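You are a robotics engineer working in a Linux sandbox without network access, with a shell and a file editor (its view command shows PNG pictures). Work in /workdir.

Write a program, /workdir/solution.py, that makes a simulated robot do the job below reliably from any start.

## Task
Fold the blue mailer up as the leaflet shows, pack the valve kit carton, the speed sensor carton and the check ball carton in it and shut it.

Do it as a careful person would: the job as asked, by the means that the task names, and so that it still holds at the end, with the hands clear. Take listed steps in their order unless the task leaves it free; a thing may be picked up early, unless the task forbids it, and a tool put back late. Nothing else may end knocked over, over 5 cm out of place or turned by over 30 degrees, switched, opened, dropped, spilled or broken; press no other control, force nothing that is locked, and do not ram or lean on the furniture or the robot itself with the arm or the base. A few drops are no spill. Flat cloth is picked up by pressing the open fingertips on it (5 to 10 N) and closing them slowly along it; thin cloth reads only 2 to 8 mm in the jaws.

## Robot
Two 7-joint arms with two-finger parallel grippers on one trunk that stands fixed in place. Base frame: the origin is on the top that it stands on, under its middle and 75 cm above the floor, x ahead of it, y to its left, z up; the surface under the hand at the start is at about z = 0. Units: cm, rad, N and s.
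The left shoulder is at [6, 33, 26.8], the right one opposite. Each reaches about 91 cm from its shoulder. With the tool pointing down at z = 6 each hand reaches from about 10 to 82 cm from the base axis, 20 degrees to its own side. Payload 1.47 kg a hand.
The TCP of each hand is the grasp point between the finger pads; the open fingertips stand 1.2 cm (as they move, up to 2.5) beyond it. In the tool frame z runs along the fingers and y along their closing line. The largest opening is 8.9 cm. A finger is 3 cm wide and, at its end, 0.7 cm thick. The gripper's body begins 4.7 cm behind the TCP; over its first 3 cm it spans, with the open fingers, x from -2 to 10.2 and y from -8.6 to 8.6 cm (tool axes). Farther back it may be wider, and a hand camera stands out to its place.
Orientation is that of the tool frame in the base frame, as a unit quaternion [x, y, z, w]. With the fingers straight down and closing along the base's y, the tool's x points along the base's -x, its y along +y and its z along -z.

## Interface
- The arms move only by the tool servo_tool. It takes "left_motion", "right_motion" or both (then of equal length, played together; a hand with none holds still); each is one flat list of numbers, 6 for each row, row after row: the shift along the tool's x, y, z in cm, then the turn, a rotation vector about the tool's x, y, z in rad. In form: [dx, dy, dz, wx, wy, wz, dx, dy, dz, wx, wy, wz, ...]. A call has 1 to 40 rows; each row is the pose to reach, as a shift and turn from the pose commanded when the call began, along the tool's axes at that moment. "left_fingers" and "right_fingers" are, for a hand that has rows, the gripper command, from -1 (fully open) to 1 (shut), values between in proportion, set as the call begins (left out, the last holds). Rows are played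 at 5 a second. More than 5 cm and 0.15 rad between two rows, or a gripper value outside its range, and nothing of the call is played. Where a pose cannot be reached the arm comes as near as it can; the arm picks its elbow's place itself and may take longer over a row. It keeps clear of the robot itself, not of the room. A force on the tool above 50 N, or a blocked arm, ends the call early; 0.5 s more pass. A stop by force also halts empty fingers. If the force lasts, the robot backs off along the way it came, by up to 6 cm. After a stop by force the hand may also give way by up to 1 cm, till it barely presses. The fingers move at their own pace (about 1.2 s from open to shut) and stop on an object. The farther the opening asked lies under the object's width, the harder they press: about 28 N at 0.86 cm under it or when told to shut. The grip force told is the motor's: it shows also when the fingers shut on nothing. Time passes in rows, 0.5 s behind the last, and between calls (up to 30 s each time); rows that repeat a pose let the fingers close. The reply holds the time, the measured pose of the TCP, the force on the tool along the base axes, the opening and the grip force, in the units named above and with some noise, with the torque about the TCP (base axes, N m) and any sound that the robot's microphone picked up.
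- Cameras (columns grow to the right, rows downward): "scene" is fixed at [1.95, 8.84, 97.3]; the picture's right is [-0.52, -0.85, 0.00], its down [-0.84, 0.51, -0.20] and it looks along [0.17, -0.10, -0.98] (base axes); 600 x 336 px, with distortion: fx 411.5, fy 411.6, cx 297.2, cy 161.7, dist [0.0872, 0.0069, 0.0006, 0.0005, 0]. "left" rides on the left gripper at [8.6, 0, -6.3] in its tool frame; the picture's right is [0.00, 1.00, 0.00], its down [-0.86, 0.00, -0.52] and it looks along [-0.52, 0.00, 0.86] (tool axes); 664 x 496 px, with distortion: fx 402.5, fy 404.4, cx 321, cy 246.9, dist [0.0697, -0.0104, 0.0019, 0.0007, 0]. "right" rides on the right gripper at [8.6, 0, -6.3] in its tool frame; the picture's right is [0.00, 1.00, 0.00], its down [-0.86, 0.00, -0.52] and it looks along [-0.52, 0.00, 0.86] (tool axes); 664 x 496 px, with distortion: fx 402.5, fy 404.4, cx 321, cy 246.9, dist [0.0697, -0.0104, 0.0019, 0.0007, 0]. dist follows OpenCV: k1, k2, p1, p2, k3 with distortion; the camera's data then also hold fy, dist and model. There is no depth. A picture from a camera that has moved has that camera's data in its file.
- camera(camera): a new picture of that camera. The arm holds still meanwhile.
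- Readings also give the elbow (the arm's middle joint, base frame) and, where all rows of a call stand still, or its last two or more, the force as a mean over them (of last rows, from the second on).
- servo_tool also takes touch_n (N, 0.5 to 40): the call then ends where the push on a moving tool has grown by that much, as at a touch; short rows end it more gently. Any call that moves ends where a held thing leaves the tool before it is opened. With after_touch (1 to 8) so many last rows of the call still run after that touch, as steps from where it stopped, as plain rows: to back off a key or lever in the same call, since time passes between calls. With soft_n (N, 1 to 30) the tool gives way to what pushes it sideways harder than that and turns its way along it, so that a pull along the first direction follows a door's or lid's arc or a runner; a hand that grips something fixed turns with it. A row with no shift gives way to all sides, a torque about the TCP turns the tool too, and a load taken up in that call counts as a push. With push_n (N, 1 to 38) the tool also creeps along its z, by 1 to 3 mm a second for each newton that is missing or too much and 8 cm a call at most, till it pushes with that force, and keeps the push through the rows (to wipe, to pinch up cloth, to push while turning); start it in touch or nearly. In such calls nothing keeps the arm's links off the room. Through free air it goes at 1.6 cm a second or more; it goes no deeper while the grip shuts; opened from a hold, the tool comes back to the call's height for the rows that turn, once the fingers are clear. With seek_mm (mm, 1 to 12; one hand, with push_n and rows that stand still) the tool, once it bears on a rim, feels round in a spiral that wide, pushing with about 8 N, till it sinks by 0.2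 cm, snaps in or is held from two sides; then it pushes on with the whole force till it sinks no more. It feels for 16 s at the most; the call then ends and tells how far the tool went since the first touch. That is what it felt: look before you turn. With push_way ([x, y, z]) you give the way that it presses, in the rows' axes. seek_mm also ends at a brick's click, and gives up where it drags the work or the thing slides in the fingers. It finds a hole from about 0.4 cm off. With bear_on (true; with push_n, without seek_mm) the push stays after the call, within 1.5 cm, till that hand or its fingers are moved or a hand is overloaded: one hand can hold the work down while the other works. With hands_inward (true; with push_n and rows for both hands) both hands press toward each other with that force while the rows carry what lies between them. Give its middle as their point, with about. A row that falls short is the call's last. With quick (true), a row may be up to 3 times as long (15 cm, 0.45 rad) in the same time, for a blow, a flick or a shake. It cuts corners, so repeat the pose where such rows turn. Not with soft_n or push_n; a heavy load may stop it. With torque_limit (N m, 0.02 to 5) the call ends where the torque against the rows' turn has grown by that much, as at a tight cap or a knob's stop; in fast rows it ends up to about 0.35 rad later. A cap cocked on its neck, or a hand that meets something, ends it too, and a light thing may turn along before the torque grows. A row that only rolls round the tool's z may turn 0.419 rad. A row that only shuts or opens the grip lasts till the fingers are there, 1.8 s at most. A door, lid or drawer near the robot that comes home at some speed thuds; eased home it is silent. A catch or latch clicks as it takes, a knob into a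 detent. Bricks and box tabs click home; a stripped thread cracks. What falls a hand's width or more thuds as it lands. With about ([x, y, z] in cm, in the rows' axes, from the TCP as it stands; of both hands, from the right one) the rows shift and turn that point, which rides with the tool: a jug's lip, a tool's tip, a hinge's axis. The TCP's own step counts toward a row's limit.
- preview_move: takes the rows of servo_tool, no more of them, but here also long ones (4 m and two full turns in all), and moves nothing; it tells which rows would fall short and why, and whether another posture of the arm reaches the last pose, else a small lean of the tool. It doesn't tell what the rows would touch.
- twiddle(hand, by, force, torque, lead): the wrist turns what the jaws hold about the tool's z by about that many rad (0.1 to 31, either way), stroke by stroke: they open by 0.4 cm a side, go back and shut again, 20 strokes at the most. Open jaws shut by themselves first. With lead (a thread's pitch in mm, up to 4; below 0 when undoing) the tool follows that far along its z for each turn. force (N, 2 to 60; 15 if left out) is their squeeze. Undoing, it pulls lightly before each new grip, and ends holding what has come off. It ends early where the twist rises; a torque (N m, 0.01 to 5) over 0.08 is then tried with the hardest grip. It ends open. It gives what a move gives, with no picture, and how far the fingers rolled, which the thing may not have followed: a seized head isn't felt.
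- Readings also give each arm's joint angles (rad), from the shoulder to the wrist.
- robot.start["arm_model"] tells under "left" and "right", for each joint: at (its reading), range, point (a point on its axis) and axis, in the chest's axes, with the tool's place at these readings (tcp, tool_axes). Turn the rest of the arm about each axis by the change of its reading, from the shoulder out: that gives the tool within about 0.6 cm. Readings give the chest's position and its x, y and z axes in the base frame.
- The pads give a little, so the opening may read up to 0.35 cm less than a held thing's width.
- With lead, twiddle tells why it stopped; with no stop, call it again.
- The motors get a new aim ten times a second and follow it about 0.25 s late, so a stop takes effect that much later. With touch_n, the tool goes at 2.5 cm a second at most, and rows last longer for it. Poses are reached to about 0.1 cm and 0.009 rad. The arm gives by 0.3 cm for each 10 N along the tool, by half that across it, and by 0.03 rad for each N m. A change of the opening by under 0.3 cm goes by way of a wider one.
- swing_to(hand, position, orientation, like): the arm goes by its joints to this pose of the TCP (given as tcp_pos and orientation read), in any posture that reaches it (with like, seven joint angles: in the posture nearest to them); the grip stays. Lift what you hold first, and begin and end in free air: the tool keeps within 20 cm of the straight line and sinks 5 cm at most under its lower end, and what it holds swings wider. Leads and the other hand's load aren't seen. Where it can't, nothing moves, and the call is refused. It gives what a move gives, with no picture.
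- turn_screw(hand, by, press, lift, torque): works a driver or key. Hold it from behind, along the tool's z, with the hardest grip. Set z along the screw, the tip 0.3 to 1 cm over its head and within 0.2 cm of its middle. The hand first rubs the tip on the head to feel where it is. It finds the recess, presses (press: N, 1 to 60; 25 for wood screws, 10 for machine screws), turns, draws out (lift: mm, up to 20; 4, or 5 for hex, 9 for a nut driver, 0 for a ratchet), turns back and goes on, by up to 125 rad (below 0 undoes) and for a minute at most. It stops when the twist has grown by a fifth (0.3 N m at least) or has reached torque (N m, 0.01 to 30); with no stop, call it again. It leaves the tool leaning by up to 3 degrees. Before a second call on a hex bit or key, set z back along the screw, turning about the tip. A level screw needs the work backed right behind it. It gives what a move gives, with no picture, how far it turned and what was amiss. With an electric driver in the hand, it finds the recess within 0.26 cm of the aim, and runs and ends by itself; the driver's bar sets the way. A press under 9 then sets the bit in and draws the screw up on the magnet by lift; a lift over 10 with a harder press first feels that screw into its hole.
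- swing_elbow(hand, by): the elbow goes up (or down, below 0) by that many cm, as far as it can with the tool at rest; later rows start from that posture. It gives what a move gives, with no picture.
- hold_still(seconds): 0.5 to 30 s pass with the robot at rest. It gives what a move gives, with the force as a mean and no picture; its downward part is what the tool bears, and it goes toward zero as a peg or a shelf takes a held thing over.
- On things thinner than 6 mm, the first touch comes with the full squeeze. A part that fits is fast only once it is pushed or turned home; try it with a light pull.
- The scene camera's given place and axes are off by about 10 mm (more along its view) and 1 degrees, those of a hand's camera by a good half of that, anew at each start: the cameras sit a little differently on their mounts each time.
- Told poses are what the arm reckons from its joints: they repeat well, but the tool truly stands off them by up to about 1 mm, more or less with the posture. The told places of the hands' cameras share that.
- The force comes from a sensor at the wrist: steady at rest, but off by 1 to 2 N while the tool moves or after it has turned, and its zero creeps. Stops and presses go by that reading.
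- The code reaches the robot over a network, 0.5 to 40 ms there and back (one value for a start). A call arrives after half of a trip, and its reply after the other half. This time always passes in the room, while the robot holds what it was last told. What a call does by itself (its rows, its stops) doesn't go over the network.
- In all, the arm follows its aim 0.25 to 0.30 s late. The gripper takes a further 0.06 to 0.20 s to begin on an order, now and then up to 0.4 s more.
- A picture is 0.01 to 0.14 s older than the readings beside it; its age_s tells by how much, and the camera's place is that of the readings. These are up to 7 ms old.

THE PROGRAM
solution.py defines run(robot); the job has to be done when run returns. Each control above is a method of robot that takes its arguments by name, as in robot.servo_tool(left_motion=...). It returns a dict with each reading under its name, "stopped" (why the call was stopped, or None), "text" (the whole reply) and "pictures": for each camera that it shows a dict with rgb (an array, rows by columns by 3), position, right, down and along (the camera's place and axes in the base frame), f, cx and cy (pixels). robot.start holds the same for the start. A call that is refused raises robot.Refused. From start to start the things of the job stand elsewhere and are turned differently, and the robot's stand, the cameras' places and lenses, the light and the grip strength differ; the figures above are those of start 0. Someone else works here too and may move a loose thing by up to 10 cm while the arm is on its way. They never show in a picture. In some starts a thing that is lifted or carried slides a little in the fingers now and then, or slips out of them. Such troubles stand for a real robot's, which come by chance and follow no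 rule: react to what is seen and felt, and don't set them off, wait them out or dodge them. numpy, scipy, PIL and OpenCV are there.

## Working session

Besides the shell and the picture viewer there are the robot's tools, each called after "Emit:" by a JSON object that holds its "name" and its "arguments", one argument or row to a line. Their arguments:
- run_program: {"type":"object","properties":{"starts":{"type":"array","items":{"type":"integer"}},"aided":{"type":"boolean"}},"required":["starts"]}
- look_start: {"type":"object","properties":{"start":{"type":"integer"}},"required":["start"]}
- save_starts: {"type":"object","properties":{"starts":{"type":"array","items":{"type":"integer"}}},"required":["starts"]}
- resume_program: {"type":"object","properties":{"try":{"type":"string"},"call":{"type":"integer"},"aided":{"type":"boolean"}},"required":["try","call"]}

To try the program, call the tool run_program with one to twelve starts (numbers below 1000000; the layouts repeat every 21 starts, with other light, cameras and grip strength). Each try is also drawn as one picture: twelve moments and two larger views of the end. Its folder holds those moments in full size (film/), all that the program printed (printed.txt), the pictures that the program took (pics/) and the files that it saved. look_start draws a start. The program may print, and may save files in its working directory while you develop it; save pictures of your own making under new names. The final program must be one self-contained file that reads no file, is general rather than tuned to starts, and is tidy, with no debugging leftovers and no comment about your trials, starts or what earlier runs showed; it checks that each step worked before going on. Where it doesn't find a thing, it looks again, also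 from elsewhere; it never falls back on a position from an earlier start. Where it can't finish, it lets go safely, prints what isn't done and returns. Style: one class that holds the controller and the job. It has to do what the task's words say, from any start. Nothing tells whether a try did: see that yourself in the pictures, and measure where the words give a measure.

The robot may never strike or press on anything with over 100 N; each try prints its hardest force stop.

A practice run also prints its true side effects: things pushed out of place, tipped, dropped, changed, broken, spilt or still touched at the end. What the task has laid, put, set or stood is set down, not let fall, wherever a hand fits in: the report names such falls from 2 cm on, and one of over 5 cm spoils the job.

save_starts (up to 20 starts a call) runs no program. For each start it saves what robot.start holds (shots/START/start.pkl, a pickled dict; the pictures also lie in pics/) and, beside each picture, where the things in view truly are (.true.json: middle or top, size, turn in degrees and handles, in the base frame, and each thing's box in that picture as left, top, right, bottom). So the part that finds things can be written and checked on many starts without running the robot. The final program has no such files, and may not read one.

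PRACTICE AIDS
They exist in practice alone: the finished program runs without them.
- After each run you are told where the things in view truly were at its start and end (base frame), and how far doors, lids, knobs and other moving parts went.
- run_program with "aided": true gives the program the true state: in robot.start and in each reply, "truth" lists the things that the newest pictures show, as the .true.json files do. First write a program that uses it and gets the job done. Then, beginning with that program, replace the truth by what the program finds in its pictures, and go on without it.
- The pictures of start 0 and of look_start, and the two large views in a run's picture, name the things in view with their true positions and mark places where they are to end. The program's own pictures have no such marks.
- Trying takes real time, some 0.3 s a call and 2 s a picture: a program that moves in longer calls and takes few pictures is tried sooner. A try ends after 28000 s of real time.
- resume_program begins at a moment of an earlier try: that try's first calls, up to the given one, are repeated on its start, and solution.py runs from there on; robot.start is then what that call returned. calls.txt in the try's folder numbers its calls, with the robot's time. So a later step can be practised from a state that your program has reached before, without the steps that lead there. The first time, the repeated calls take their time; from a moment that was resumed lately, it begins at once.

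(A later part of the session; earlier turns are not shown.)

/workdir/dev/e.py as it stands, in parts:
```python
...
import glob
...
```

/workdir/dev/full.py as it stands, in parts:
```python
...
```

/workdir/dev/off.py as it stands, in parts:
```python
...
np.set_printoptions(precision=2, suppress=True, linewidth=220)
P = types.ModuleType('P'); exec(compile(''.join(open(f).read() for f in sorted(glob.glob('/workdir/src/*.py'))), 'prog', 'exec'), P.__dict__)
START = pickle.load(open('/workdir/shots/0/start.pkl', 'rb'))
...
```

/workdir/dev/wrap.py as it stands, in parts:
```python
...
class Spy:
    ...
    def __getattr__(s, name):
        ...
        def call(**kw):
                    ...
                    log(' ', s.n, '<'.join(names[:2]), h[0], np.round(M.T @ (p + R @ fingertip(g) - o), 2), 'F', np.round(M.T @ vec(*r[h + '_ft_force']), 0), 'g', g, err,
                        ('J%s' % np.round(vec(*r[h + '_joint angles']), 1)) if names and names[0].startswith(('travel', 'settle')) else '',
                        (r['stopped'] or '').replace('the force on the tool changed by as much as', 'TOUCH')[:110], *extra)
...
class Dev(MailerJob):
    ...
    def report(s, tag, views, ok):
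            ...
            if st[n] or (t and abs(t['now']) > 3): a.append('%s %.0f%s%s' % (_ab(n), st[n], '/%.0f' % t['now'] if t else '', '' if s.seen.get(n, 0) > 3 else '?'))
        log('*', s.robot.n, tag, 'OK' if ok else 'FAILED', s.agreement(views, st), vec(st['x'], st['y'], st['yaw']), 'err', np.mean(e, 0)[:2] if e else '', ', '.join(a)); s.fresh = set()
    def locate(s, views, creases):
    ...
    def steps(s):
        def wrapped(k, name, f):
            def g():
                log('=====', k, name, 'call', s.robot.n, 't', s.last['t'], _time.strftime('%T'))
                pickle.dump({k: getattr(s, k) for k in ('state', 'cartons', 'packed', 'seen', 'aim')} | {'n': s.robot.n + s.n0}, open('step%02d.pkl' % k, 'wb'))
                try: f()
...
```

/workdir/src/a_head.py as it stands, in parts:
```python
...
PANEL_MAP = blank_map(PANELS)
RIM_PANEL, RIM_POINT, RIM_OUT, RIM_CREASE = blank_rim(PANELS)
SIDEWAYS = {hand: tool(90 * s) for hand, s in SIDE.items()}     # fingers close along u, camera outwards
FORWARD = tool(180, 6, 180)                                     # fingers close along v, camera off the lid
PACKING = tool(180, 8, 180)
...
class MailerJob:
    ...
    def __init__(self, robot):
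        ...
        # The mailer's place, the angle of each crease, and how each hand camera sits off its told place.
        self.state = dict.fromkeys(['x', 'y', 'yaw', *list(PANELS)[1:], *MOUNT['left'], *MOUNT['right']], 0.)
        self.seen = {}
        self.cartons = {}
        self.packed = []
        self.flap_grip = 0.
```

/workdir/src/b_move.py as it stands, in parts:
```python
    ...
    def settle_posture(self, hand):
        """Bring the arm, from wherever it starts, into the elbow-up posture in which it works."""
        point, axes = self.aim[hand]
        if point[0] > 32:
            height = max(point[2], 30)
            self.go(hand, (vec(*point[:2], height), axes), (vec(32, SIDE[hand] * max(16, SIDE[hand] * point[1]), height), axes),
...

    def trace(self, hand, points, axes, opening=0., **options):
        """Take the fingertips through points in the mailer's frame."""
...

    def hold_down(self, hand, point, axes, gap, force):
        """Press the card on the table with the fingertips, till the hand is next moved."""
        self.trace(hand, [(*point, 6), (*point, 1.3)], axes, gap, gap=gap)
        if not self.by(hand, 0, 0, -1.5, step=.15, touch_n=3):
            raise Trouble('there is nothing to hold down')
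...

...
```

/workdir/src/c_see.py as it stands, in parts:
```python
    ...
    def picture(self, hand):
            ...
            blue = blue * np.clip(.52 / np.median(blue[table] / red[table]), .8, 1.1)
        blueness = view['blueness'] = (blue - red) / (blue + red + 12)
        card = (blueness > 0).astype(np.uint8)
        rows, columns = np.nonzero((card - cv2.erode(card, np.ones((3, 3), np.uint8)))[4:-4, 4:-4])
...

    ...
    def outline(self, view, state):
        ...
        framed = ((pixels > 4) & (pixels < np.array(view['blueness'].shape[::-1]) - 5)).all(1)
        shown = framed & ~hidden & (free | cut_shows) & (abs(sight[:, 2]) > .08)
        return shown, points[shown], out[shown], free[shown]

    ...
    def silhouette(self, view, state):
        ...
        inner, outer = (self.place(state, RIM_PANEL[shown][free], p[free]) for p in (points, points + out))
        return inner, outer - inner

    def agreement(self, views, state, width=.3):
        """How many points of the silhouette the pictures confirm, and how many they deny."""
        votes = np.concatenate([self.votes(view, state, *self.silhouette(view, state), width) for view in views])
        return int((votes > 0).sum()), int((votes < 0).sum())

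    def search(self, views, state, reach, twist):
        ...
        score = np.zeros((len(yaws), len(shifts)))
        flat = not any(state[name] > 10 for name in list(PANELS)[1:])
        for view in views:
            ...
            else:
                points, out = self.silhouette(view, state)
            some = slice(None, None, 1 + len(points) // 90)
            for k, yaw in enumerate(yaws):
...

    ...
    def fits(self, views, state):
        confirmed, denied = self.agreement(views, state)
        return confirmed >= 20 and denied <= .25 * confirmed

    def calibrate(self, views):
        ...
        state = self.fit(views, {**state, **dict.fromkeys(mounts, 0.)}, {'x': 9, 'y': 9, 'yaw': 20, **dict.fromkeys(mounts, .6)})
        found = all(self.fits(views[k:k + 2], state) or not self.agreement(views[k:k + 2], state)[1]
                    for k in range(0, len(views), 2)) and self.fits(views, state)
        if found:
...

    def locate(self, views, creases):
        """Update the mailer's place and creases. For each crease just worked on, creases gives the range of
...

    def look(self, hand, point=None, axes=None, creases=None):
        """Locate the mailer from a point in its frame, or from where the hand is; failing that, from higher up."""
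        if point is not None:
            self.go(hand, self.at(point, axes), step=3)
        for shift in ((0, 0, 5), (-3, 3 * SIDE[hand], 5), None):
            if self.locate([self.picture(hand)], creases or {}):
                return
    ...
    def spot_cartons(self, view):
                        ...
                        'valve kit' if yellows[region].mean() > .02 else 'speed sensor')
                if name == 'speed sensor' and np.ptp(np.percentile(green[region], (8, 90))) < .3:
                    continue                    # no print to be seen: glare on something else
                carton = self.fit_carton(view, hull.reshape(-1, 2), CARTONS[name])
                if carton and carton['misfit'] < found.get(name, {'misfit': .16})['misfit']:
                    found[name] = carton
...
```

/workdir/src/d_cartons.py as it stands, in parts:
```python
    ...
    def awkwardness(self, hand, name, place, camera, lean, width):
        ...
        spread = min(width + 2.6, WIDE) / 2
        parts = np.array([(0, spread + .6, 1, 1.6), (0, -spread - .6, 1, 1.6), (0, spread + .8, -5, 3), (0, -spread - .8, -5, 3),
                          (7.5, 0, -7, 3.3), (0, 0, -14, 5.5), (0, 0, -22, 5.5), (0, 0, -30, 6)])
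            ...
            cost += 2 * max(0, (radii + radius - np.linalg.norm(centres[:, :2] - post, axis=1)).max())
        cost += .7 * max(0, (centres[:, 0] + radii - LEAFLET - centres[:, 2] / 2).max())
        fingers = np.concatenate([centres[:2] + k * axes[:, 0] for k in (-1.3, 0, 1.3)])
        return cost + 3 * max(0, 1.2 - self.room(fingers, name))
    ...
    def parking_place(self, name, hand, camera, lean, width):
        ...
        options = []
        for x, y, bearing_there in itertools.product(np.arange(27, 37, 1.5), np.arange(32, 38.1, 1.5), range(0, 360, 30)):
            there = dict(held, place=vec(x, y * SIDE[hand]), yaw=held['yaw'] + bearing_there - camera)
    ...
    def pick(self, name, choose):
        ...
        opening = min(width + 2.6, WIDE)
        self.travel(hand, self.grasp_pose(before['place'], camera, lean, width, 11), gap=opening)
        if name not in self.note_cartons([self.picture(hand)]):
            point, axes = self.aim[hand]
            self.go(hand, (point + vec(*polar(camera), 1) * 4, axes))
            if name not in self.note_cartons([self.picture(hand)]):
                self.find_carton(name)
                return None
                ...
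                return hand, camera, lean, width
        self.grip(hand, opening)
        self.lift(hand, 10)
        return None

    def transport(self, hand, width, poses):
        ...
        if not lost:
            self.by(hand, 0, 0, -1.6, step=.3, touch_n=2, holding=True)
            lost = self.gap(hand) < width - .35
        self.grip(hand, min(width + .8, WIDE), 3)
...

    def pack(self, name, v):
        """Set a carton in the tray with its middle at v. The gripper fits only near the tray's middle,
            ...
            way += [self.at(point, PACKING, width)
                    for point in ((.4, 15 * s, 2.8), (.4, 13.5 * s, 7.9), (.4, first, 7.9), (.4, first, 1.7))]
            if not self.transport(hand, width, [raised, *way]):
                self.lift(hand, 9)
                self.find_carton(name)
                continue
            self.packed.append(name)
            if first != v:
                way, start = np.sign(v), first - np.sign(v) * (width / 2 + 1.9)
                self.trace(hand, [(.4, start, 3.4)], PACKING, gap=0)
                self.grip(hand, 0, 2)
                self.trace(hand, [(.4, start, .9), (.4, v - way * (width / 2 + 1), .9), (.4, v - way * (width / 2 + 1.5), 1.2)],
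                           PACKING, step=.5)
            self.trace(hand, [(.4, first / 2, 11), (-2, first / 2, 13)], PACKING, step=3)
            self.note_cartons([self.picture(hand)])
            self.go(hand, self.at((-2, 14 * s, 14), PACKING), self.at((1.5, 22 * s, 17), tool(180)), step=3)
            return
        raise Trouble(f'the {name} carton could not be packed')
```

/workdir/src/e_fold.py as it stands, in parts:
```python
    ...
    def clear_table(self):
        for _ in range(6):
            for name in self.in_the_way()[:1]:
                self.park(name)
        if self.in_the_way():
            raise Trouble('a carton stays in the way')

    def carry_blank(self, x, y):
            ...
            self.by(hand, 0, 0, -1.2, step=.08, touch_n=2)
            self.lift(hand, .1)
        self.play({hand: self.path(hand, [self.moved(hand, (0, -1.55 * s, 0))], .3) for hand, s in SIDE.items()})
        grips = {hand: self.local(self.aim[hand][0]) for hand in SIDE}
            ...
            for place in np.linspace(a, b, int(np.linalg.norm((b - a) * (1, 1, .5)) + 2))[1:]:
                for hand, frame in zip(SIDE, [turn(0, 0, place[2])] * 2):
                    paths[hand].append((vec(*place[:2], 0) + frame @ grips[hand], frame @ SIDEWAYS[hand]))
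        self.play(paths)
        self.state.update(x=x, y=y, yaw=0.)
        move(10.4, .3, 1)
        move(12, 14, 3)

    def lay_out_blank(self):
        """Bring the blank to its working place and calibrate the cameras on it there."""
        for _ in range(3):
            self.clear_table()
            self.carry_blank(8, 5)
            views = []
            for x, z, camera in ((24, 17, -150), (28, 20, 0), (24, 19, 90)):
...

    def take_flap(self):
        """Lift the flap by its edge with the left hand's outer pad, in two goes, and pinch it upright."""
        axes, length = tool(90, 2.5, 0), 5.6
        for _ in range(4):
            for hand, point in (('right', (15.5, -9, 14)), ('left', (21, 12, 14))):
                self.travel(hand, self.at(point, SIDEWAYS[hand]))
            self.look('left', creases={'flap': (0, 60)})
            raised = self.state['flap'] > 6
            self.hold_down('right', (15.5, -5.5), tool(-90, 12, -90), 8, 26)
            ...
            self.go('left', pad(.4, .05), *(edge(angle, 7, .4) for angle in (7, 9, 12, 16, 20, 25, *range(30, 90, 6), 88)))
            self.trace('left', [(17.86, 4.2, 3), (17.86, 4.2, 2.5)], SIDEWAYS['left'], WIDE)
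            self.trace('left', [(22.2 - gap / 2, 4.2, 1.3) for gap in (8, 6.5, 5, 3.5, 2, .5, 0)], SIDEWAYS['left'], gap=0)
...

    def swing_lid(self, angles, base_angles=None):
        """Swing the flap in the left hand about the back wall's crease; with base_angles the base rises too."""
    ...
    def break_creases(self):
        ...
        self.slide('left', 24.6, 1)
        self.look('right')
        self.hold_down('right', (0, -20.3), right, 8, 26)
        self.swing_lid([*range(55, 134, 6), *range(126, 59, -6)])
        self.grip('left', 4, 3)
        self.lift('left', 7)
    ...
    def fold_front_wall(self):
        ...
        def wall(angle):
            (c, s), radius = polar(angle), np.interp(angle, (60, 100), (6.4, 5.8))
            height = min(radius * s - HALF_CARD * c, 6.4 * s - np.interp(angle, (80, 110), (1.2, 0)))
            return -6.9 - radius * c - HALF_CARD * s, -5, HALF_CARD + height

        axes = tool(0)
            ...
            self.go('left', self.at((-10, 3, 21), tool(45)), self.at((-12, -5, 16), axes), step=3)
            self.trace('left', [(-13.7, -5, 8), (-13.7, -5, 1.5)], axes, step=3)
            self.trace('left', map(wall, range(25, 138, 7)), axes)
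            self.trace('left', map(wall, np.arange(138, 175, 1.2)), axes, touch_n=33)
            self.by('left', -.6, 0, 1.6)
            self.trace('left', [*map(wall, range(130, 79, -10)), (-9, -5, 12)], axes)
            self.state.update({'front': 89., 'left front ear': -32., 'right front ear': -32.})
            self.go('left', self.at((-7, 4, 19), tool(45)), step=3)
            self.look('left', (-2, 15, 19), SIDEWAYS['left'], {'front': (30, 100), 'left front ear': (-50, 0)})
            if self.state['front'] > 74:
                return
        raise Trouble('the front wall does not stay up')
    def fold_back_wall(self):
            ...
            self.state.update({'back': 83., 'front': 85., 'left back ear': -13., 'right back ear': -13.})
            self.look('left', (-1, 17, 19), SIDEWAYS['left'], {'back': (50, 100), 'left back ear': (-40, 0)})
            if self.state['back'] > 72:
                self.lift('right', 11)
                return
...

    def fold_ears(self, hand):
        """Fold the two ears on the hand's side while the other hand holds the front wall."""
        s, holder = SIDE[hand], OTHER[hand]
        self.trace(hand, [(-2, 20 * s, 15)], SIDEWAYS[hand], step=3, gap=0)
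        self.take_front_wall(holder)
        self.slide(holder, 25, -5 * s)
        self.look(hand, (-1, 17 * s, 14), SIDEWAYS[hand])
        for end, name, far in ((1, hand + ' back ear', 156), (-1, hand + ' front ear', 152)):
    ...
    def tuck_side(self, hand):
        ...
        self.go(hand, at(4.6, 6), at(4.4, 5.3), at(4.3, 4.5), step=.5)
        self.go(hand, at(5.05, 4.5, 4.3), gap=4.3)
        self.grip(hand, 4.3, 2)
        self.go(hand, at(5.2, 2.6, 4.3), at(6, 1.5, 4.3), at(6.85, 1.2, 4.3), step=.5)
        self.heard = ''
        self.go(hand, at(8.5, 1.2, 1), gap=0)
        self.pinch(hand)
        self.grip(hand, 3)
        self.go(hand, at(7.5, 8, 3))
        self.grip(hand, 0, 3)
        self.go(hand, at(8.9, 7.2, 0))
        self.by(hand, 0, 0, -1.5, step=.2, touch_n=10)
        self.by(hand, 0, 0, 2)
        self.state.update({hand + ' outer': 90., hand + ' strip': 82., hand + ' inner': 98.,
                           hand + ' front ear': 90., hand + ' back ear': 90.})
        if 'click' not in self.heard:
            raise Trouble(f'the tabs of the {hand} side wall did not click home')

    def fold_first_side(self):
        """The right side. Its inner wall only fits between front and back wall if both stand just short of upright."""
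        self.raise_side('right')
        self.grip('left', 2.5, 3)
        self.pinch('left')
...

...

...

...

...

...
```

```bash
cd /workdir && cat > tmp/ed2.py <<'EOF'
from e import R
# ---- head
R('a', "RIM_PANEL, RIM_POINT, RIM_OUT, RIM_CREASE = blank_rim(PANELS)\n", "RIM_PANEL, RIM_POINT, RIM_OUT, RIM_CREASE = blank_rim(PANELS)\nCREASES = list(PANELS)[1:]\n")
import glob
for f in glob.glob('/workdir/src/*.py'):
    s = open(f).read()
    s = s.replace("*list(PANELS)[1:],", "*CREASES,").replace("for name in list(PANELS)[1:]", "for name in CREASES")
    open(f, 'w').write(s)
R('a', "        self.seen = {}\n", "        self.locked = set()                     # the panels of finished side walls\n        self.seen = {}\n")
R('a', "        self.packed = []\n", "        self.packed = []\n        self.failed_grasps = []\n")
# ---- posture
R('b', '''    def trace(self''', '''    def unwind(self, hand):
        """Swing a free arm back if its shoulder has flipped over, which leaves the third joint near its stop."""
        if abs(self.last[hand + '_joint angles'][2]) > 2.1:
            point, axes = self.aim[hand]
            above = vec(*point[:2], max(point[2], 30)), axes
            self.go(hand, above, step=3)
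            self.travel(hand, (vec(31, 30 * SIDE[hand], 32), tool(0)))
            self.settle_posture(hand)
            self.travel(hand, above)
            self.go(hand, (point, axes), step=3)

    def trace(self''')
R('b', '''    def hold_down(self, hand, point, axes, gap, force):
        """Press the card on the table with the fingertips, till the hand is next moved."""
        self.trace(hand, [(*point, 6), (*point, 1.3)], axes, gap, gap=gap)
        if not self.by(hand, 0, 0, -1.5, step=.15, touch_n=3):''', '''    def hold_down(self, hand, point, axes, gap, force, height=0.):
        """Press the card on the table with the fingertips, till the hand is next moved."""
        self.trace(hand, [(*point, height + 6), (*point, height + 1.5)], axes, gap, gap=gap)
        if not self.by(hand, 0, 0, -1.8, step=.15, touch_n=3):''')
# ---- seeing
R('c', '''        blueness = view['blueness'] = (blue - red) / (blue + red + 12)
''', '''        blueness = view['blueness'] = np.maximum((blue - red) / (blue + red + 12), np.minimum(18 - red, -1) / 120)
''')
R('c', '''        shown = framed & ~hidden & (free | cut_shows) & (abs(sight[:, 2]) > .08)
''', '''        buried = np.array([name in self.locked and name.endswith(('ear', 'inner')) for name in PANELS])[RIM_PANEL]
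        shown = framed & ~hidden & ~buried & (free | cut_shows) & (abs(sight[:, 2]) > .08)
''')
R('c', '''        return inner, outer - inner

    def agreement(self, views, state, width=.3):
        """How many points of the silhouette the pictures confirm, and how many they deny."""
        votes = np.concatenate([self.votes(view, state, *self.silhouette(view, state), width) for view in views])
        return int((votes > 0).sum()), int((votes < 0).sum())
''', '''        return RIM_PANEL[shown][free], inner, outer - inner

    def agreement(self, views, state):
        """Per panel, how many points of the silhouette the pictures confirm, and how many they deny."""
        counts = np.zeros((2, len(PANELS)))
        for view in views:
            panel, points, out = self.silhouette(view, state)
            votes = self.votes(view, state, points, out, .3)
            counts += [np.bincount(panel, votes == vote, len(PANELS)) for vote in (1, -1)]
        return counts
''')
R('c', "                points, out = self.silhouette(view, state)\n", "                _, points, out = self.silhouette(view, state)\n")
R('c', "        confirmed, denied = self.agreement(views, state)\n", "        confirmed, denied = self.agreement(views, state).sum(1)\n")
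R('c', "or not self.agreement(views[k:k + 2], state)[1]\n", "or not self.agreement(views[k:k + 2], state)[1].any()\n")
old = open('/workdir/src/c_see.py').read(); a = old.index("    def locate(self"); b = old.index("    def look(self")
R('c', old[a:b], '''    def sweep(self, views, state, doubt, ranges):
        """The state with each crease that is named in ranges at the angle that the pictures bear out best."""
        for name, (low, high) in ranges.items():
            options = [state] + [{**state, name: angle} for angle in np.arange(low, high + 1, 3.)]
            scores = [sum(self.support(views, option, .45).values()) for option in options]
            if max(scores) > scores[0] + 3:
                state = self.fit(views, options[int(np.argmax(scores))], {**doubt, name: 8})
        return state

    def locate(self, views, creases):
        """Update the mailer's place and creases. For each crease just worked on, creases gives the range of
        angles it may have. Returns whether the pictures bear the result out."""
        doubt = {name: 8 if name in creases else 3 for name in CREASES
                 if name in creases or self.state[name] and name not in self.locked}
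        doubt.update(x=1.5, y=1.5, yaw=5)
        state = near = self.sweep(views, self.fit(views, self.state, doubt), doubt, creases)
        if not self.fits(views, state):
            far = self.fit(views, self.search(views, self.state, (12, 12), 24), doubt)
            state = self.sweep(views, far, doubt, creases)
        if not self.fits(views, state):
            denied = [name for name, count in zip(CREASES, self.agreement(views, near)[1, 1:]) if count > 2]
            loose = {name: (near[name] - 45, near[name] + 45) for name in denied if name not in self.locked}
            state = self.sweep(views, near, doubt, loose)
        if not self.fits(views, state):
            return False
        self.state, self.seen = state, self.support(views, state)
        return True

''')
R('c', '''            self.go(hand, self.at(point, axes), step=3)
        for shift''', '''            self.go(hand, self.at(point, axes), step=3)
            self.unwind(hand)
        for shift''')
R('c', '''                if name == 'speed sensor' and np.ptp(np.percentile(green[region], (8, 90))) < .3:
                    continue                    # no print to be seen: glare on something else
                carton = self.fit_carton(view, hull.reshape(-1, 2), CARTONS[name])
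''', '''                if name == 'speed sensor':      # glare washes the print out: then only the place tells what it is
                    place = self.unproject(view, hull, 1.)[:, :2].mean(0)
                    known = [key for key, carton in self.cartons.items() if np.linalg.norm(carton['place'] - place) < 2]
                    if np.ptp(np.percentile(green[region], (8, 90))) < .3:
                        name = known[0] if known else None
                carton = name and self.fit_carton(view, hull.reshape(-1, 2), CARTONS[name])
''')
# ---- cartons
R('d', "(0, spread + .8, -5, 3), (0, -spread - .8, -5, 3),", "(0, spread + 1.2, -5, 3.4), (0, -spread - 1.2, -5, 3.4),")
R('d', "        cost += .7 * max(0, (centres[:, 0] + radii - LEAFLET - centres[:, 2] / 2).max())\n",
       "        cost += max(0, (centres[:, 0] + radii + 1 - LEAFLET - centres[:, 2] / 2).max())\n"
       "        cost += 2.5 * sum(np.linalg.norm(place - where) < 1.5 and abs(wrap(camera - way)) < 20 and abs(lean - tilt) < 10\n"
       "                          for where, way, tilt in self.failed_grasps)\n")
R('d', "np.arange(27, 37, 1.5)", "np.arange(27, 35, 1.5)")
R('d', '''            if name not in self.note_cartons([self.picture(hand)]):
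                self.find_carton(name)
                return None
''', '''            if name not in self.note_cartons([self.picture(hand)]):
                self.failed_grasps.append((before['place'], camera, lean))
                self.find_carton(name)
                return None
''')
R('d', '''        self.grip(hand, opening)
        self.lift(hand, 10)
''', '''        self.failed_grasps.append((carton['place'], camera, lean))
        self.grip(hand, opening)
        self.lift(hand, 10)
''')
R('d', '''        self.travel(hand, self.grasp_pose(before['place'], camera, lean, width, 11), gap=opening)
''', '''        self.travel(hand, self.grasp_pose(before['place'], camera, lean, width, 11), gap=opening)
        self.unwind(hand)
''')
R('d', '''            self.by(hand, 0, 0, -1.6, step=.3, touch_n=2, holding=True)
''', '''            point, axes = self.aim[hand]
            self.lift(hand, -.3 - (point + axes @ fingertip(width))[2], step=.3, touch_n=2.5, holding=True)
''')
R('d', "(.4, first, 7.9), (.4, first, 1.7))]", "(.4, first, 7.9), (.4, first, 3))]")
R('d', '''                self.lift(hand, 9)
                self.find_carton(name)
                continue
            self.packed.append(name)
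            if first != v:
                way, start = np.sign(v), first - np.sign(v) * (width / 2 + 1.9)
                self.trace(hand, [(.4, start, 3.4)], PACKING, gap=0)
                self.grip(hand, 0, 2)
                self.trace(hand, [(.4, start, .9), (.4, v - way * (width / 2 + 1), .9), (.4, v - way * (width / 2 + 1.5), 1.2)],
                           PACKING, step=.5)
            self.trace(hand, [(.4, first / 2, 11), (-2, first / 2, 13)], PACKING, step=3)
            self.note_cartons([self.picture(hand)])
            self.go(hand, self.at((-2, 14 * s, 14), PACKING), self.at((1.5, 22 * s, 17), tool(180)), step=3)
            return
''', '''                self.lift(hand, 9)
                self.find_carton(name)
                if self.in_tray(name):
                    self.packed.append(name)
                    return
                continue
            self.packed.append(name)
            if first != v:
                self.nudge(hand, first, v, width)
            self.trace(hand, [(.4, first / 2, 11), (-2, first / 2, 13)], PACKING, step=3)
            self.go(hand, self.at((-2, 14 * s, 14), PACKING), self.at((1.5, 22 * s, 17), tool(180)), step=3)
            return
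''')
R('d', '''    def pack(self, name, v):''', '''    def in_tray(self, name):
        return all(abs(self.local(vec(*self.cartons[name]['place'], 0))[:2]) < (5.4, 8.5))

    def nudge(self, hand, start, end, width):
        """Push a carton in the tray from one v to another with the shut fingers."""
        way = np.sign(end - start)
        behind = start - way * (width / 2 + 1.9)
        self.trace(hand, [(.4, behind, 3.4)], PACKING, gap=0)
        self.grip(hand, 0, 2)
        if not self.trace(hand, [(.4, behind, .9)], PACKING, step=.5, touch_n=5):
            self.trace(hand, [(.4, end - way * (width / 2 + 1), .9)], PACKING, step=.5, touch_n=5)
        self.by(hand, 0, -.5 * way, .3)

    def pack(self, name, v):''')
R('d', '''            self.trace(hand, [(.4, first / 2, 11), (-2, first / 2, 13)], PACKING, step=3)
''', '''            self.trace(hand, [(.4, first / 2, 11), (-2, first / 2, 13)], PACKING, step=3)
            self.note_cartons([self.picture(hand)])
''')
# ---- folding
R('e', '''        for _ in range(6):
            for name in self.in_the_way()[:1]:
                self.park(name)
        if self.in_the_way():
            raise Trouble('a carton stays in the way')
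''', '''        for _ in range(7):
            if not self.in_the_way():
                return
            self.park(self.in_the_way()[0])
        raise Trouble('a carton stays in the way')
''')
R('e', "            self.lift(hand, .1)\n", "            self.lift(hand, .13)\n")
R('e', '''                for hand, frame in zip(SIDE, [turn(0, 0, place[2])] * 2):
                    paths[hand].append((vec(*place[:2], 0) + frame @ grips[hand], frame @ SIDEWAYS[hand]))
        self.play(paths)
        self.state.update(x=x, y=y, yaw=0.)
        move(10.4, .3, 1)
''', '''                frame = turn(0, 0, place[2])
                for hand in SIDE:
                    paths[hand].append((vec(*place[:2], 0) + frame @ grips[hand], frame @ SIDEWAYS[hand]))
        try:
            self.play(paths)
        except Trouble as trouble:
            print(f'The blank was not slid all the way: {trouble}')
        left, right = self.aim['left'][0], self.aim['right'][0]
        yaw = bearing(*(left - right)[:2]) - 90
        centre = (left + right)[:2] / 2 - 24.2 * vec(*polar(yaw))
        self.state.update(x=centre[0], y=centre[1], yaw=yaw)
        move(10.4, .4, 1)
''')
old = open('/workdir/src/e_fold.py').read(); a = old.index("    def take_flap(self"); b = old.index("    def swing_lid(self")
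R('e', old[a:b], '''    def raise_flap(self):
        """Lift the flap by its edge with the left hand's outer pad: a flat flap first part of the way, after
        which it stays up enough to get under it. Returns whether the edge stayed on the pad."""
        axes, length, flat = tool(90, 2.5, 0), 5.6, self.state['flap'] < 6
        self.go('left', *(self.at((28.4, 4.2, z), axes, WIDE, 1) for z in (8, .9)), gap=WIDE)
        self.lift('left', -1.5, step=.15, touch_n=2)
        if flat:
            self.push('left', 9, (-1, 0, 0), 6)
        else:
            self.by('left', -.8, 0, 0)
        (start, turned), frame = self.aim['left'], self.frame()[1]

        def pad(u, z):
            return start + frame @ vec(u, 0, z), turned

        def edge(angle, rest, press):
            (c, s), (c0, s0) = polar(angle), polar(rest)
            return pad((length - press) * c - length * c0, max(0, (length - press) * min(s, .84) - length * s0))

        if flat:
            angles = (1.5, 3, *range(5, 24, 2), 26, 29, 32, 36)
            self.go('left', *(edge(angle, 0, np.interp(angle, (0, 4, 36), (0, .22, .5))) for angle in angles))
            if self.load('left') < 4:
                return False
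            self.go('left', pad(-.2, 3.3), pad(1, 3.3), pad(1, 1.5), pad(1, .4), step=3)
        self.go('left', pad(.4, .05), *(edge(angle, 7, .4) for angle in (7, 9, 12, 16, 20, 25, *range(30, 90, 6), 88)))
        return True

    def take_flap(self):
        """Raise the flap while the right hand holds the lid down, and pinch it upright."""
        for _ in range(6):
            for hand, point in (('right', (15.5, -9, 14)), ('left', (21, 12, 14))):
                self.travel(hand, self.at(point, SIDEWAYS[hand]))
                self.unwind(hand)
            self.look('left', creases={'flap': (0, 60)})
            self.hold_down('right', (15.5, -2.6), tool(-90, 23, -90), 8, 26, .4)
            held = self.raise_flap()
            if held:
                self.trace('left', [(17.86, 4.2, 3), (17.86, 4.2, 2.5)], SIDEWAYS['left'], WIDE)
                self.trace('left', [(22.2 - gap / 2, 4.2, 1.3) for gap in (8, 6.5, 5, 3.5, 2, .5, 0)], SIDEWAYS['left'], gap=0)
                held = self.pinch('left')
            self.go('right', self.moved('right', (0, 0, 1.5)), self.moved('right', (0, -3, 6)))
            if held:
                self.state['flap'] = 89.
                return
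            self.grip('left', WIDE)
            self.lift('left', 9)
            self.state['flap'] = 10.
        raise Trouble('the flap could not be lifted')

''')
R('e', '''            height = min(radius * s - HALF_CARD * c, 6.4 * s - np.interp(angle, (80, 110), (1.2, 0)))
            return -6.9 - radius * c - HALF_CARD * s, -5, HALF_CARD + height
''', '''            height = min(radius * s - HALF_CARD * c, 6.4 * s - np.interp(angle, (50, 80, 110), (1.7, 1.2, 0)))
            return -6.9 - radius * c - HALF_CARD * s, -5, HALF_CARD + max(height, .5)
''')
R('e', '''            self.trace('left', [(-13.7, -5, 8), (-13.7, -5, 1.5)], axes, step=3)
            self.trace('left', map(wall, range(25, 138, 7)), axes)
''', '''            self.trace('left', [(-13.9, -5, 8), (-13.9, -5, wall(20)[2])], axes, step=3)
            self.trace('left', map(wall, range(20, 138, 6)), axes)
''')
R('e', "'left front ear': -32., 'right front ear': -32.})", "'left front ear': -27., 'right front ear': -27.})")
R('e', '''            self.look('left', (-2, 15, 19), SIDEWAYS['left'], {'front': (30, 100), 'left front ear': (-50, 0)})
''', '''            self.look('left', (-2, 15, 19), SIDEWAYS['left'],
                      {'front': (20, 100), 'left front ear': (-50, 0), 'right front ear': (-50, 0)})
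''')
R('e', '''            self.look('left', (-1, 17, 19), SIDEWAYS['left'], {'back': (50, 100), 'left back ear': (-40, 0)})
''', '''            self.look('left', (-1, 17, 19), SIDEWAYS['left'],
                      {'back': (50, 100), 'left back ear': (-40, 0), 'right back ear': (-40, 0)})
''')
old = open('/workdir/src/e_fold.py').read(); a = old.index("        self.go(hand, at(5.05, 4.5, 4.3), gap=4.3)"); b = old.index("    def fold_first_side")
R('e', old[a:b], '''        self.go(hand, at(5.05, 4.5, 4.3), gap=4.3)
        self.heard = ''
        for presses in (((0, 10), (0, 20)), ((2.2, 22), (-2.2, 22)), ((0, 28),)):
            self.grip(hand, 4.3, 2)
            self.go(hand, at(5.2, 2.6, 4.3), at(6, 1.5, 4.3), at(6.85, 1.2, 4.3), step=.5)
            self.go(hand, at(8.5, 1.2, 1), gap=0)
            self.pinch(hand)
            self.grip(hand, 3)
            self.go(hand, at(7.5, 8, 3))
            self.grip(hand, 0, 3)
            for u, force in presses:
                self.trace(hand, [(u, 8.9 * SIDE[hand], 7.4)], FORWARD)
                self.lift(hand, -1.8, step=.2, touch_n=force)
                self.lift(hand, 1.5)
                if self.heard.count('click') > 1:
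                    angles = {'outer': 90., 'strip': 82., 'inner': 98., 'front ear': 90., 'back ear': 90.}
                    self.state.update({f'{hand} {name}': angle for name, angle in angles.items()})
                    self.locked.update(f'{hand} {name}' for name in angles)
                    return
            self.go(hand, at(5.6, 8.5, 4.3), gap=4.3)
            self.grip(hand, 4.3, 2)
            self.go(hand, at(5.6, 5, 4.3), step=.5)
        raise Trouble(f'the tabs of the {hand} side wall did not click home')

''')
R('e', "        lean = 86 - (self.state['front'] + self.state['back']) / 2\n        self.trace", "        self.trace")
R('e', "        self.look('right')\n        self.plough_side('right')\n", "        self.look('right')\n        lean = 86 - (self.state['front'] + self.state['back']) / 2\n        self.plough_side('right')\n")
R('e', '''        for _ in range(3):
            self.look(hand, (1, 19 * s, 19), SIDEWAYS[hand], {hand + ' wing': (0, 60)})
            self.go(hand, self.at((6, 22 * s, 16), SIDEWAYS[hand]), at(1.4, 16), at(1.4, 11.4), gap=6)
''', '''        for _ in range(4):
            creases = {hand + ' wing': (0, 70)} if self.state[hand + ' wing'] else {'lid': (-6, 18), 'back': (81, 93)}
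            self.look(hand, (-1, 19 * s, 19), SIDEWAYS[hand], creases)
            self.go(hand, self.at((6, 22 * s, 16), SIDEWAYS[hand]), at(2, 16), at(2, 11.4), gap=6)
''')
R('e', "            self.state[hand + ' wing'] = 40.\n", "            self.state[hand + ' wing'] = 20.\n")
R('e', "        self.state[hand + ' wing'] = 91.\n", "        self.state[hand + ' wing'] = 101.\n")
R('e', '''        self.look('right', (0, -22, 19), SIDEWAYS['right'], {'lid': (0, 20)})
        self.trace('right', [(3, -28, 20)], SIDEWAYS['right'], step=3)
''', '''        self.look('right', (0, -22, 19), SIDEWAYS['right'], {'lid': (0, 20)})
''')
old = open('/workdir/src/e_fold.py').read(); a = old.index("    def shut_lid(self"); b = old.index("    # ---------------------------------------------------------------- the job")
R('e', old[a:b], '''    def on_lid_and_flap(self, angle, lean, gap=5.7, flap=None):
        """The left hand's pose with one fingertip on the lid and the other bending the flap to a given angle."""
        behind = 5.1
        if flap:
            c, s = polar(angle - lean)
            behind = gap * s + (gap * c - .3) * np.tan(np.radians(flap - 90)) - HALF_CARD
        (c, s), radius = polar(angle), 10.46 - behind
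        crease = np.interp(angle, (0, 20), (5.7, 5.35))
        return self.at((crease - radius * s + HALF_CARD * c, 0, 6.45 + radius * c + HALF_CARD * s), tool(90, lean, 180), gap, 1)

    def shut_lid(self):
        """Bring the lid down with the flap held bent, so that it goes inside the front wall."""
        lid = self.on_lid_and_flap
        for attempt in range(3):
            self.go('right', self.at((0, -14, 14), tool(-90, 16, -90), 6), step=3)
            self.hold_down('right', (0, -10.35), tool(-90, 16, -90), 6, 15, 6.5)
            if attempt:
                angle = min(self.state['lid'] + self.state['back'] - 90, 45)
                poses = [lid(angle, 0, flap=flap) for flap in np.linspace(max(self.state['flap'], 55), 110, 8)]
                self.go('left', (poses[0][0] + (0, 0, 6), poses[0][1]), gap=5.7, step=3)
                self.go('left', *poses, step=1)
            else:
                self.go('left', *(lid(angle, 0, 4.6, 106) for angle in range(5, 36, 5)), step=1)
                self.go('left', *(lid(angle, 0, flap=110) for angle in (35, 35, 40)), gap=5.7)
            for flap in (115, 119, 123):
                self.go('left', lid(44, 0, flap=flap), step=.5)
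                if not self.go('left', *(lid(angle, angle - 45, flap=flap) for angle in range(45, 64, 3)), step=.5, touch_n=7):
                    self.go('left', *(lid(angle, lean) for angle, lean in ((67, 13), (72, 7), (80, 0), (86, -8))), step=.5)
                    self.lift('left', -1.5, step=.2, touch_n=8)
                    break
            self.go('left', self.moved('left', (0, 0, 3)), self.moved('left', (0, 2, 12)))
            self.go('right', self.moved('right', (0, 0, 2)), self.at((0, -22, 17), SIDEWAYS['right']))
            self.state.update(lid=90., flap=89., back=90.)
            self.look('left', (-3, 11, 21), SIDEWAYS['left'], {'lid': (20, 92), 'flap': (40, 100)})
            if self.state['lid'] + self.state['back'] > 174:
                return
        raise Trouble('the lid does not stay shut')

''')
R('e', '''    def fold_ears(self, hand):
        """Fold the two ears on the hand's side while the other hand holds the front wall."""
        s, holder = SIDE[hand], OTHER[hand]
        self.trace(hand, [(-2, 20 * s, 15)], SIDEWAYS[hand], step=3, gap=0)
''', '''    def fold_ears(self, hand):
        """Fold the two ears on the hand's side while the other hand holds the front wall."""
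        s, holder = SIDE[hand], OTHER[hand]
        if hand == 'right':
            self.let_go(hand)
        self.trace(hand, [(-2, 20 * s, 15)], SIDEWAYS[hand], step=3, gap=0)
''')
R('e', "lambda: (self.fold_ears('left'), self.let_go('right'))", "lambda: self.fold_ears('left')")
R('dev/wrap.py', "s.agreement(views, st)", "s.agreement(views, st).sum(1).astype(int)")
R('dev/wrap.py', "('state', 'cartons', 'packed', 'seen', 'aim')", "('state', 'cartons', 'packed', 'seen', 'aim', 'locked')")
R('dev/wrap.py', "('travel', 'settle')", "('travel', 'settle', 'look')")
EOF
PYTHONPATH=dev python3 tmp/ed2.py && dev/b dev dev/full.py && grep -n "locate" runs/070_start5[01]/log.txt | tail -n 40 | awk -F: '{print $1 $3}' | sed 's#runs/070_start##; s#/log.txt##' | awk '$3>230' | cut -c1-175; grep -h FAILED runs/070_*/log.txt | cut -c1-60
```

```text
50* 362 locate OK (111, 9) [24.75 -0.03  0.25] err [-0.04  0.14] front 93/91, back 93/91?, lid 6/8?, flap 5?, Lfe 85/90, Lbe 85, Lwing 22, Louter 93, Lstrip 81?, Linner 98/98?
50* 378 locate OK (143, 3) [25.06 -0.73  0.95] err [0.26 0.07] front 90, back 92?, lid 5?, flap 5/-5?, Lfe 84/90, Lbe 85, Lwing 91/100, Louter 93/90, Lstrip 81/81?, Linner 98/
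50* 383 locate FAILED (50, 27) [25.06 -0.73  0.95] err [ 0.07 -0.33] front 90/90, back 92/91?, lid 5/3?, flap 5?, Lfe 84, Lbe 85/90, Lwing 91/100, Louter 93/90, Lstrip 81/81?,
50* 385 locate OK (105, 8) [24.85 -0.35  2.  ] err [-0.19  0.05] front 91/90, back 87/91?, lid 7/3?, flap 5?, Lfe 84?, Lbe 85/90?, Lwing 93/100, Louter 90/90?, Lstrip 80/81?, 
50* 403 locate OK (121, 3) [24.8  -0.32 -0.55] err [0.07 0.05] front 91/90, back 89/89?, lid 9/8?, flap 100/98?, Lfe 84?, Lbe 85?, Lwing 93/100?, Louter 90/90?, Lstrip 80/82?,
50* 417 locate FAILED (47, 70) [24.8  -0.32 -0.55] err [-0.54  0.18] front 91/90, back 90/91?, lid 90/45?, flap 89/58?, Lfe 84/90?, Lbe 85?, Lwing 93/100?, Louter 90/90?, Lstr
50* 419 locate FAILED (42, 68) [24.8  -0.32 -0.55] err [-0.54  0.18] front 91/90, back 90/91?, lid 90/45?, flap 89/58?, Lfe 84/90?, Lbe 85?, Lwing 93/100?, Louter 90/90?, Lstr
50* 421 locate FAILED (37, 72) [24.8  -0.32 -0.55] err [-0.55  0.18] front 91, back 90?, lid 90/45?, flap 89/58?, Lfe 84/90?, Lbe 85?, Lwing 93/100?, Louter 90/90?, Lstrip 80/
51* 47 locate OK (311, 6) [ 12.84 -15.82  10.31] err [ 0.13 -0.21] 
51* 69 locate OK (142, 0) [8.02 5.07 0.09] err [ 0.17 -0.03] flap -1/-0
51* 87 locate OK (190, 0) [16.16  3.95 -0.08] err [ 0.07 -0.06] flap 90/89
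51* 95 locate OK (141, 1) [25.17 -0.03 -0.18] err [ 0.06 -0.09] back 47/46?, lid 2/3?, flap 40/41?
51* 103 locate OK (129, 1) [25.18  0.03 -0.31] err [ 0.1  -0.08] front 24, back 47/44?, lid 2/2?, flap 40/42?
51* 105 locate OK (127, 3) [24.67  1.01 -0.26] err [ 0.1 -0.1] front 23, back 47/45?, lid 3/2?, flap 40/42?
51* 113 locate OK (156, 1) [24.79  1.29 -0.26] err [0.12 0.07] front 24, back 57/56?, lid 1?, flap 5?
51* 122 locate OK (149, 4) [25.21  1.24 -1.39] err [0.05 0.01] front 87/86, back 56?, lid 2?, flap 5?, Lfe -20/-20, Rfe -32/-20?
51* 129 locate OK (138, 9) [25.17  1.26 -1.26] err [0.06 0.06] front 85, back 83?, lid 1/1?, flap 5/4?, Lfe -20/-20, Lbe -11/-11, Rfe -32/-20?, Rbe -13/-11?
51* 134 locate OK (151, 6) [25.17  1.25 -1.29] err [0.06 0.05] front 85, back 83?, lid 1/1?, flap 5/4?, Lfe -20/-20, Lbe -11, Rfe -22/-20, Rbe -11/-11
51* 140 locate OK (112, 5) [25.06 -5.08  0.12] err [ 0.17 -0.01] front 90/90, back 81/81?, lid 1/1?, flap 5?, Lfe -20/-20, Lbe -11, Rfe -22/-20?, Rbe -11/-11?
51* 145 locate OK (125, 11) [24.98 -5.14 -0.03] err [ 0.08 -0.07] front 90/90, back 76/76?, lid -2?, flap 5?, Lfe -20/-20, Lbe 76/76, Rfe -22/-20?, Rbe -12/-11
51* 150 locate OK (118, 10) [24.99 -5.12  0.13] err [ 0.1  -0.02] front 91/90, back 76/76?, lid -2?, flap 5?, Lfe 79/78, Lbe 76/76, Rfe -22/-20?, Rbe -12/-11
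51* 155 locate OK (117, 4) [24.96 -5.17  0.13] err [ 0.03 -0.17] front 87, back 76?, lid -1/1?, flap 5/4?, Lfe 78/78, Lbe 75/76, Rfe -22/-20?, Rbe -12
51* 161 locate OK (117, 7) [25.02  5.05  0.03] err [ 0.11 -0.05] front 90/90, back 75/75?, lid 1?, flap 5?, Lfe 78/78?, Lbe 75/76?, Rfe -20/-20, Rbe -12
51* 166 locate OK (117, 6) [24.9   5.02 -0.01] err [-0.   -0.04] front 91/90, back 76/76?, lid -0?, flap 5?, Lfe 78/78?, Lbe 75/76?, Rfe -20/-20, Rbe 74/74
51* 171 locate OK (111, 4) [24.92  4.99 -0.02] err [ 0.02 -0.07] front 91/90, back 76/75?, lid -1?, flap 5?, Lfe 78/78?, Lbe 75/76?, Rfe 79/78, Rbe 74/74
51* 180 locate OK (84, 12) [29.12  5.05  0.17] err [ 0.12 -0.16] front 91/90, back 76/74?, lid -1?, flap 5?, Lfe 78/78?, Lbe 75/76?, Rfe 80/79, Rbe 73, Router 18
51* 188 locate OK (77, 1) [29.08  5.25 -0.08] err [0.08 0.05] front 79/78, back 73?, lid -2/1?, flap 5/4?, Lfe 78/78?, Lbe 77/76, Rfe 80?, Rbe 73?, Router 18?
51* 191 locate OK (72, 9) [29.49  4.79  3.27] err [-0.06 -0.11] front 78/78?, back 73/73?, lid -2/1?, flap 5?, Lfe 78/86?, Lbe 77/87?, Rfe 80, Rbe 73, Router 20
51* 220 locate OK (93, 4) [28.27 -4.92 -0.37] err [0.05 0.05] front 88/88, back 86/85?, lid -2/0?, flap 5?, Lfe 78, Lbe 75, Louter 25, Rfe 90/90?, Rbe 90/90?, Router 90/90?, R
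51* 242 locate FAILED (128, 38) [25.  0.  0.] err [0.17 0.  ] front 88/87, back 86/85?, lid -2/0?, flap 5/4?, Lfe 90, Lbe 90, Louter 90, Lstrip 82/81?, Linner 98, Rfe 90/90?, 
51* 244 locate OK (147, 23) [24.95 -0.09  0.3 ] err [ 0.13 -0.11] front 87/87, back 85?, lid -1/0?, flap 5/4?, Lfe 90, Lbe 90/89?, Louter 90, Lstrip 82/81, Linner 98?, Rfe 90/
51* 299 locate OK (100, 11) [24.94  0.09  0.16] err [0.07 0.09] front 88/87, back 85/85?, lid -1/0?, flap 5/4?, Lfe 90/90?, Lbe 90/89?, Louter 90/90?, Lstrip 82/81?, Linner 98
51* 304 locate OK (107, 1) [24.99 -0.17  0.45] err [ 0.11 -0.1 ] front 90/89, back 86/85?, lid -2/0?, flap 5?, Lfe 88/90, Lbe 90, Lwing -1/-0, Louter 92, Lstrip 82?, Linner 98
51* 316 locate OK (127, 4) [24.9  -0.12  0.68] err [ 0.13 -0.06] front 91/90, back 92/91?, lid 1/2?, flap 5?, Lfe 85/90, Lbe 87, Lwing 37/38, Louter 94, Lstrip 82?, Linner 98?
51* 332 locate OK (142, 8) [25.14 -0.39  0.06] err [0.29 0.01] front 90, back 90?, lid 3?, flap 5/4?, Lfe 85/90, Lbe 85, Lwing 91/101, Louter 94/90, Lstrip 82/81?, Linner 98/9
51* 337 locate OK (91, 11) [24.84 -0.3  -0.16] err [0.01 0.04] front 88/90?, back 91/91?, lid 6/-1?, flap 5?, Lfe 85?, Lbe 85/90?, Lwing 91/101?, Louter 90/90?, Lstrip 81/81?,
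51* 355 locate OK (117, 4) [24.46 -0.07 -3.18] err [0.1  0.07] front 91/90, back 90/91?, lid 9/5?, flap 100/97?, Lfe 85?, Lbe 85?, Lwing 91/100?, Louter 90/90?, Lstrip 81/81?,
51* 371 locate FAILED (25, 100) [24.46 -0.07 -3.18] err [-0.55  0.23] front 91/90, back 90/91?, lid 90/45?, flap 89/60?, Lfe 85/90?, Lbe 85?, Lwing 91/100?, Louter 90/90?, Lst
51* 373 locate FAILED (33, 79) [24.46 -0.07 -3.18] err [-0.55  0.23] front 91/90, back 90/91?, lid 90/45?, flap 89/60?, Lfe 85/90?, Lbe 85?, Lwing 91/100?, Louter 90/90?, Lstr
51* 375 locate FAILED (27, 82) [24.46 -0.07 -3.18] err [-0.5   0.25] front 91, back 90?, lid 90/45?, flap 89/60?, Lfe 85/90?, Lbe 85?, Lwing 91/100?, Louter 90/90?, Lstrip 81/
* 143 locate FAILED (130, 35) [25.12  1.15 -1.13] err [0.04 
* 145 locate FAILED (131, 60) [25.12  1.15 -1.13] err [0.03 
* 147 locate FAILED (150, 56) [25.12  1.15 -1.13] err [0.03 
* 108 locate FAILED (105, 55) [24.47  1.24 -0.01] err [-0.03
* 110 locate FAILED (110, 73) [24.47  1.24 -0.01] err [-0.03
* 112 locate FAILED (103, 67) [24.57  1.28  0.15] err [0.04 
* 114 locate FAILED (132, 92) [24.57  1.28  0.15] err [0.02 
* 125 locate FAILED (110, 66) [24.61  1.33  0.12] err [0.01 
* 127 locate FAILED (132, 82) [24.61  1.33  0.12] err [0.01 
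* 138 locate FAILED (112, 65) [24.6   1.33  0.11] err [0.01 
* 140 locate FAILED (132, 87) [24.6   1.33  0.11] err [0.01 
* 112 locate FAILED (37, 128) [24.59  1.09  0.29] err [-0.41
* 114 locate FAILED (58, 154) [24.59  1.09  0.29] err [-0.36
* 116 locate FAILED (73, 135) [24.59  1.09  0.29] err [-0.36
* 360 locate FAILED (108, 29) [24.89 -0.09  1.15] err [0.15 
* 383 locate FAILED (50, 27) [25.06 -0.73  0.95] err [ 0.07 
* 417 locate FAILED (47, 70) [24.8  -0.32 -0.55] err [-0.54 
* 419 locate FAILED (42, 68) [24.8  -0.32 -0.55] err [-0.54 
* 421 locate FAILED (37, 72) [24.8  -0.32 -0.55] err [-0.55 
* 242 locate FAILED (128, 38) [25.  0.  0.] err [0.17 0.  ] 
* 371 locate FAILED (25, 100) [24.46 -0.07 -3.18] err [-0.55
* 373 locate FAILED (33, 79) [24.46 -0.07 -3.18] err [-0.55 
* 375 locate FAILED (27, 82) [24.46 -0.07 -3.18] err [-0.5  
```

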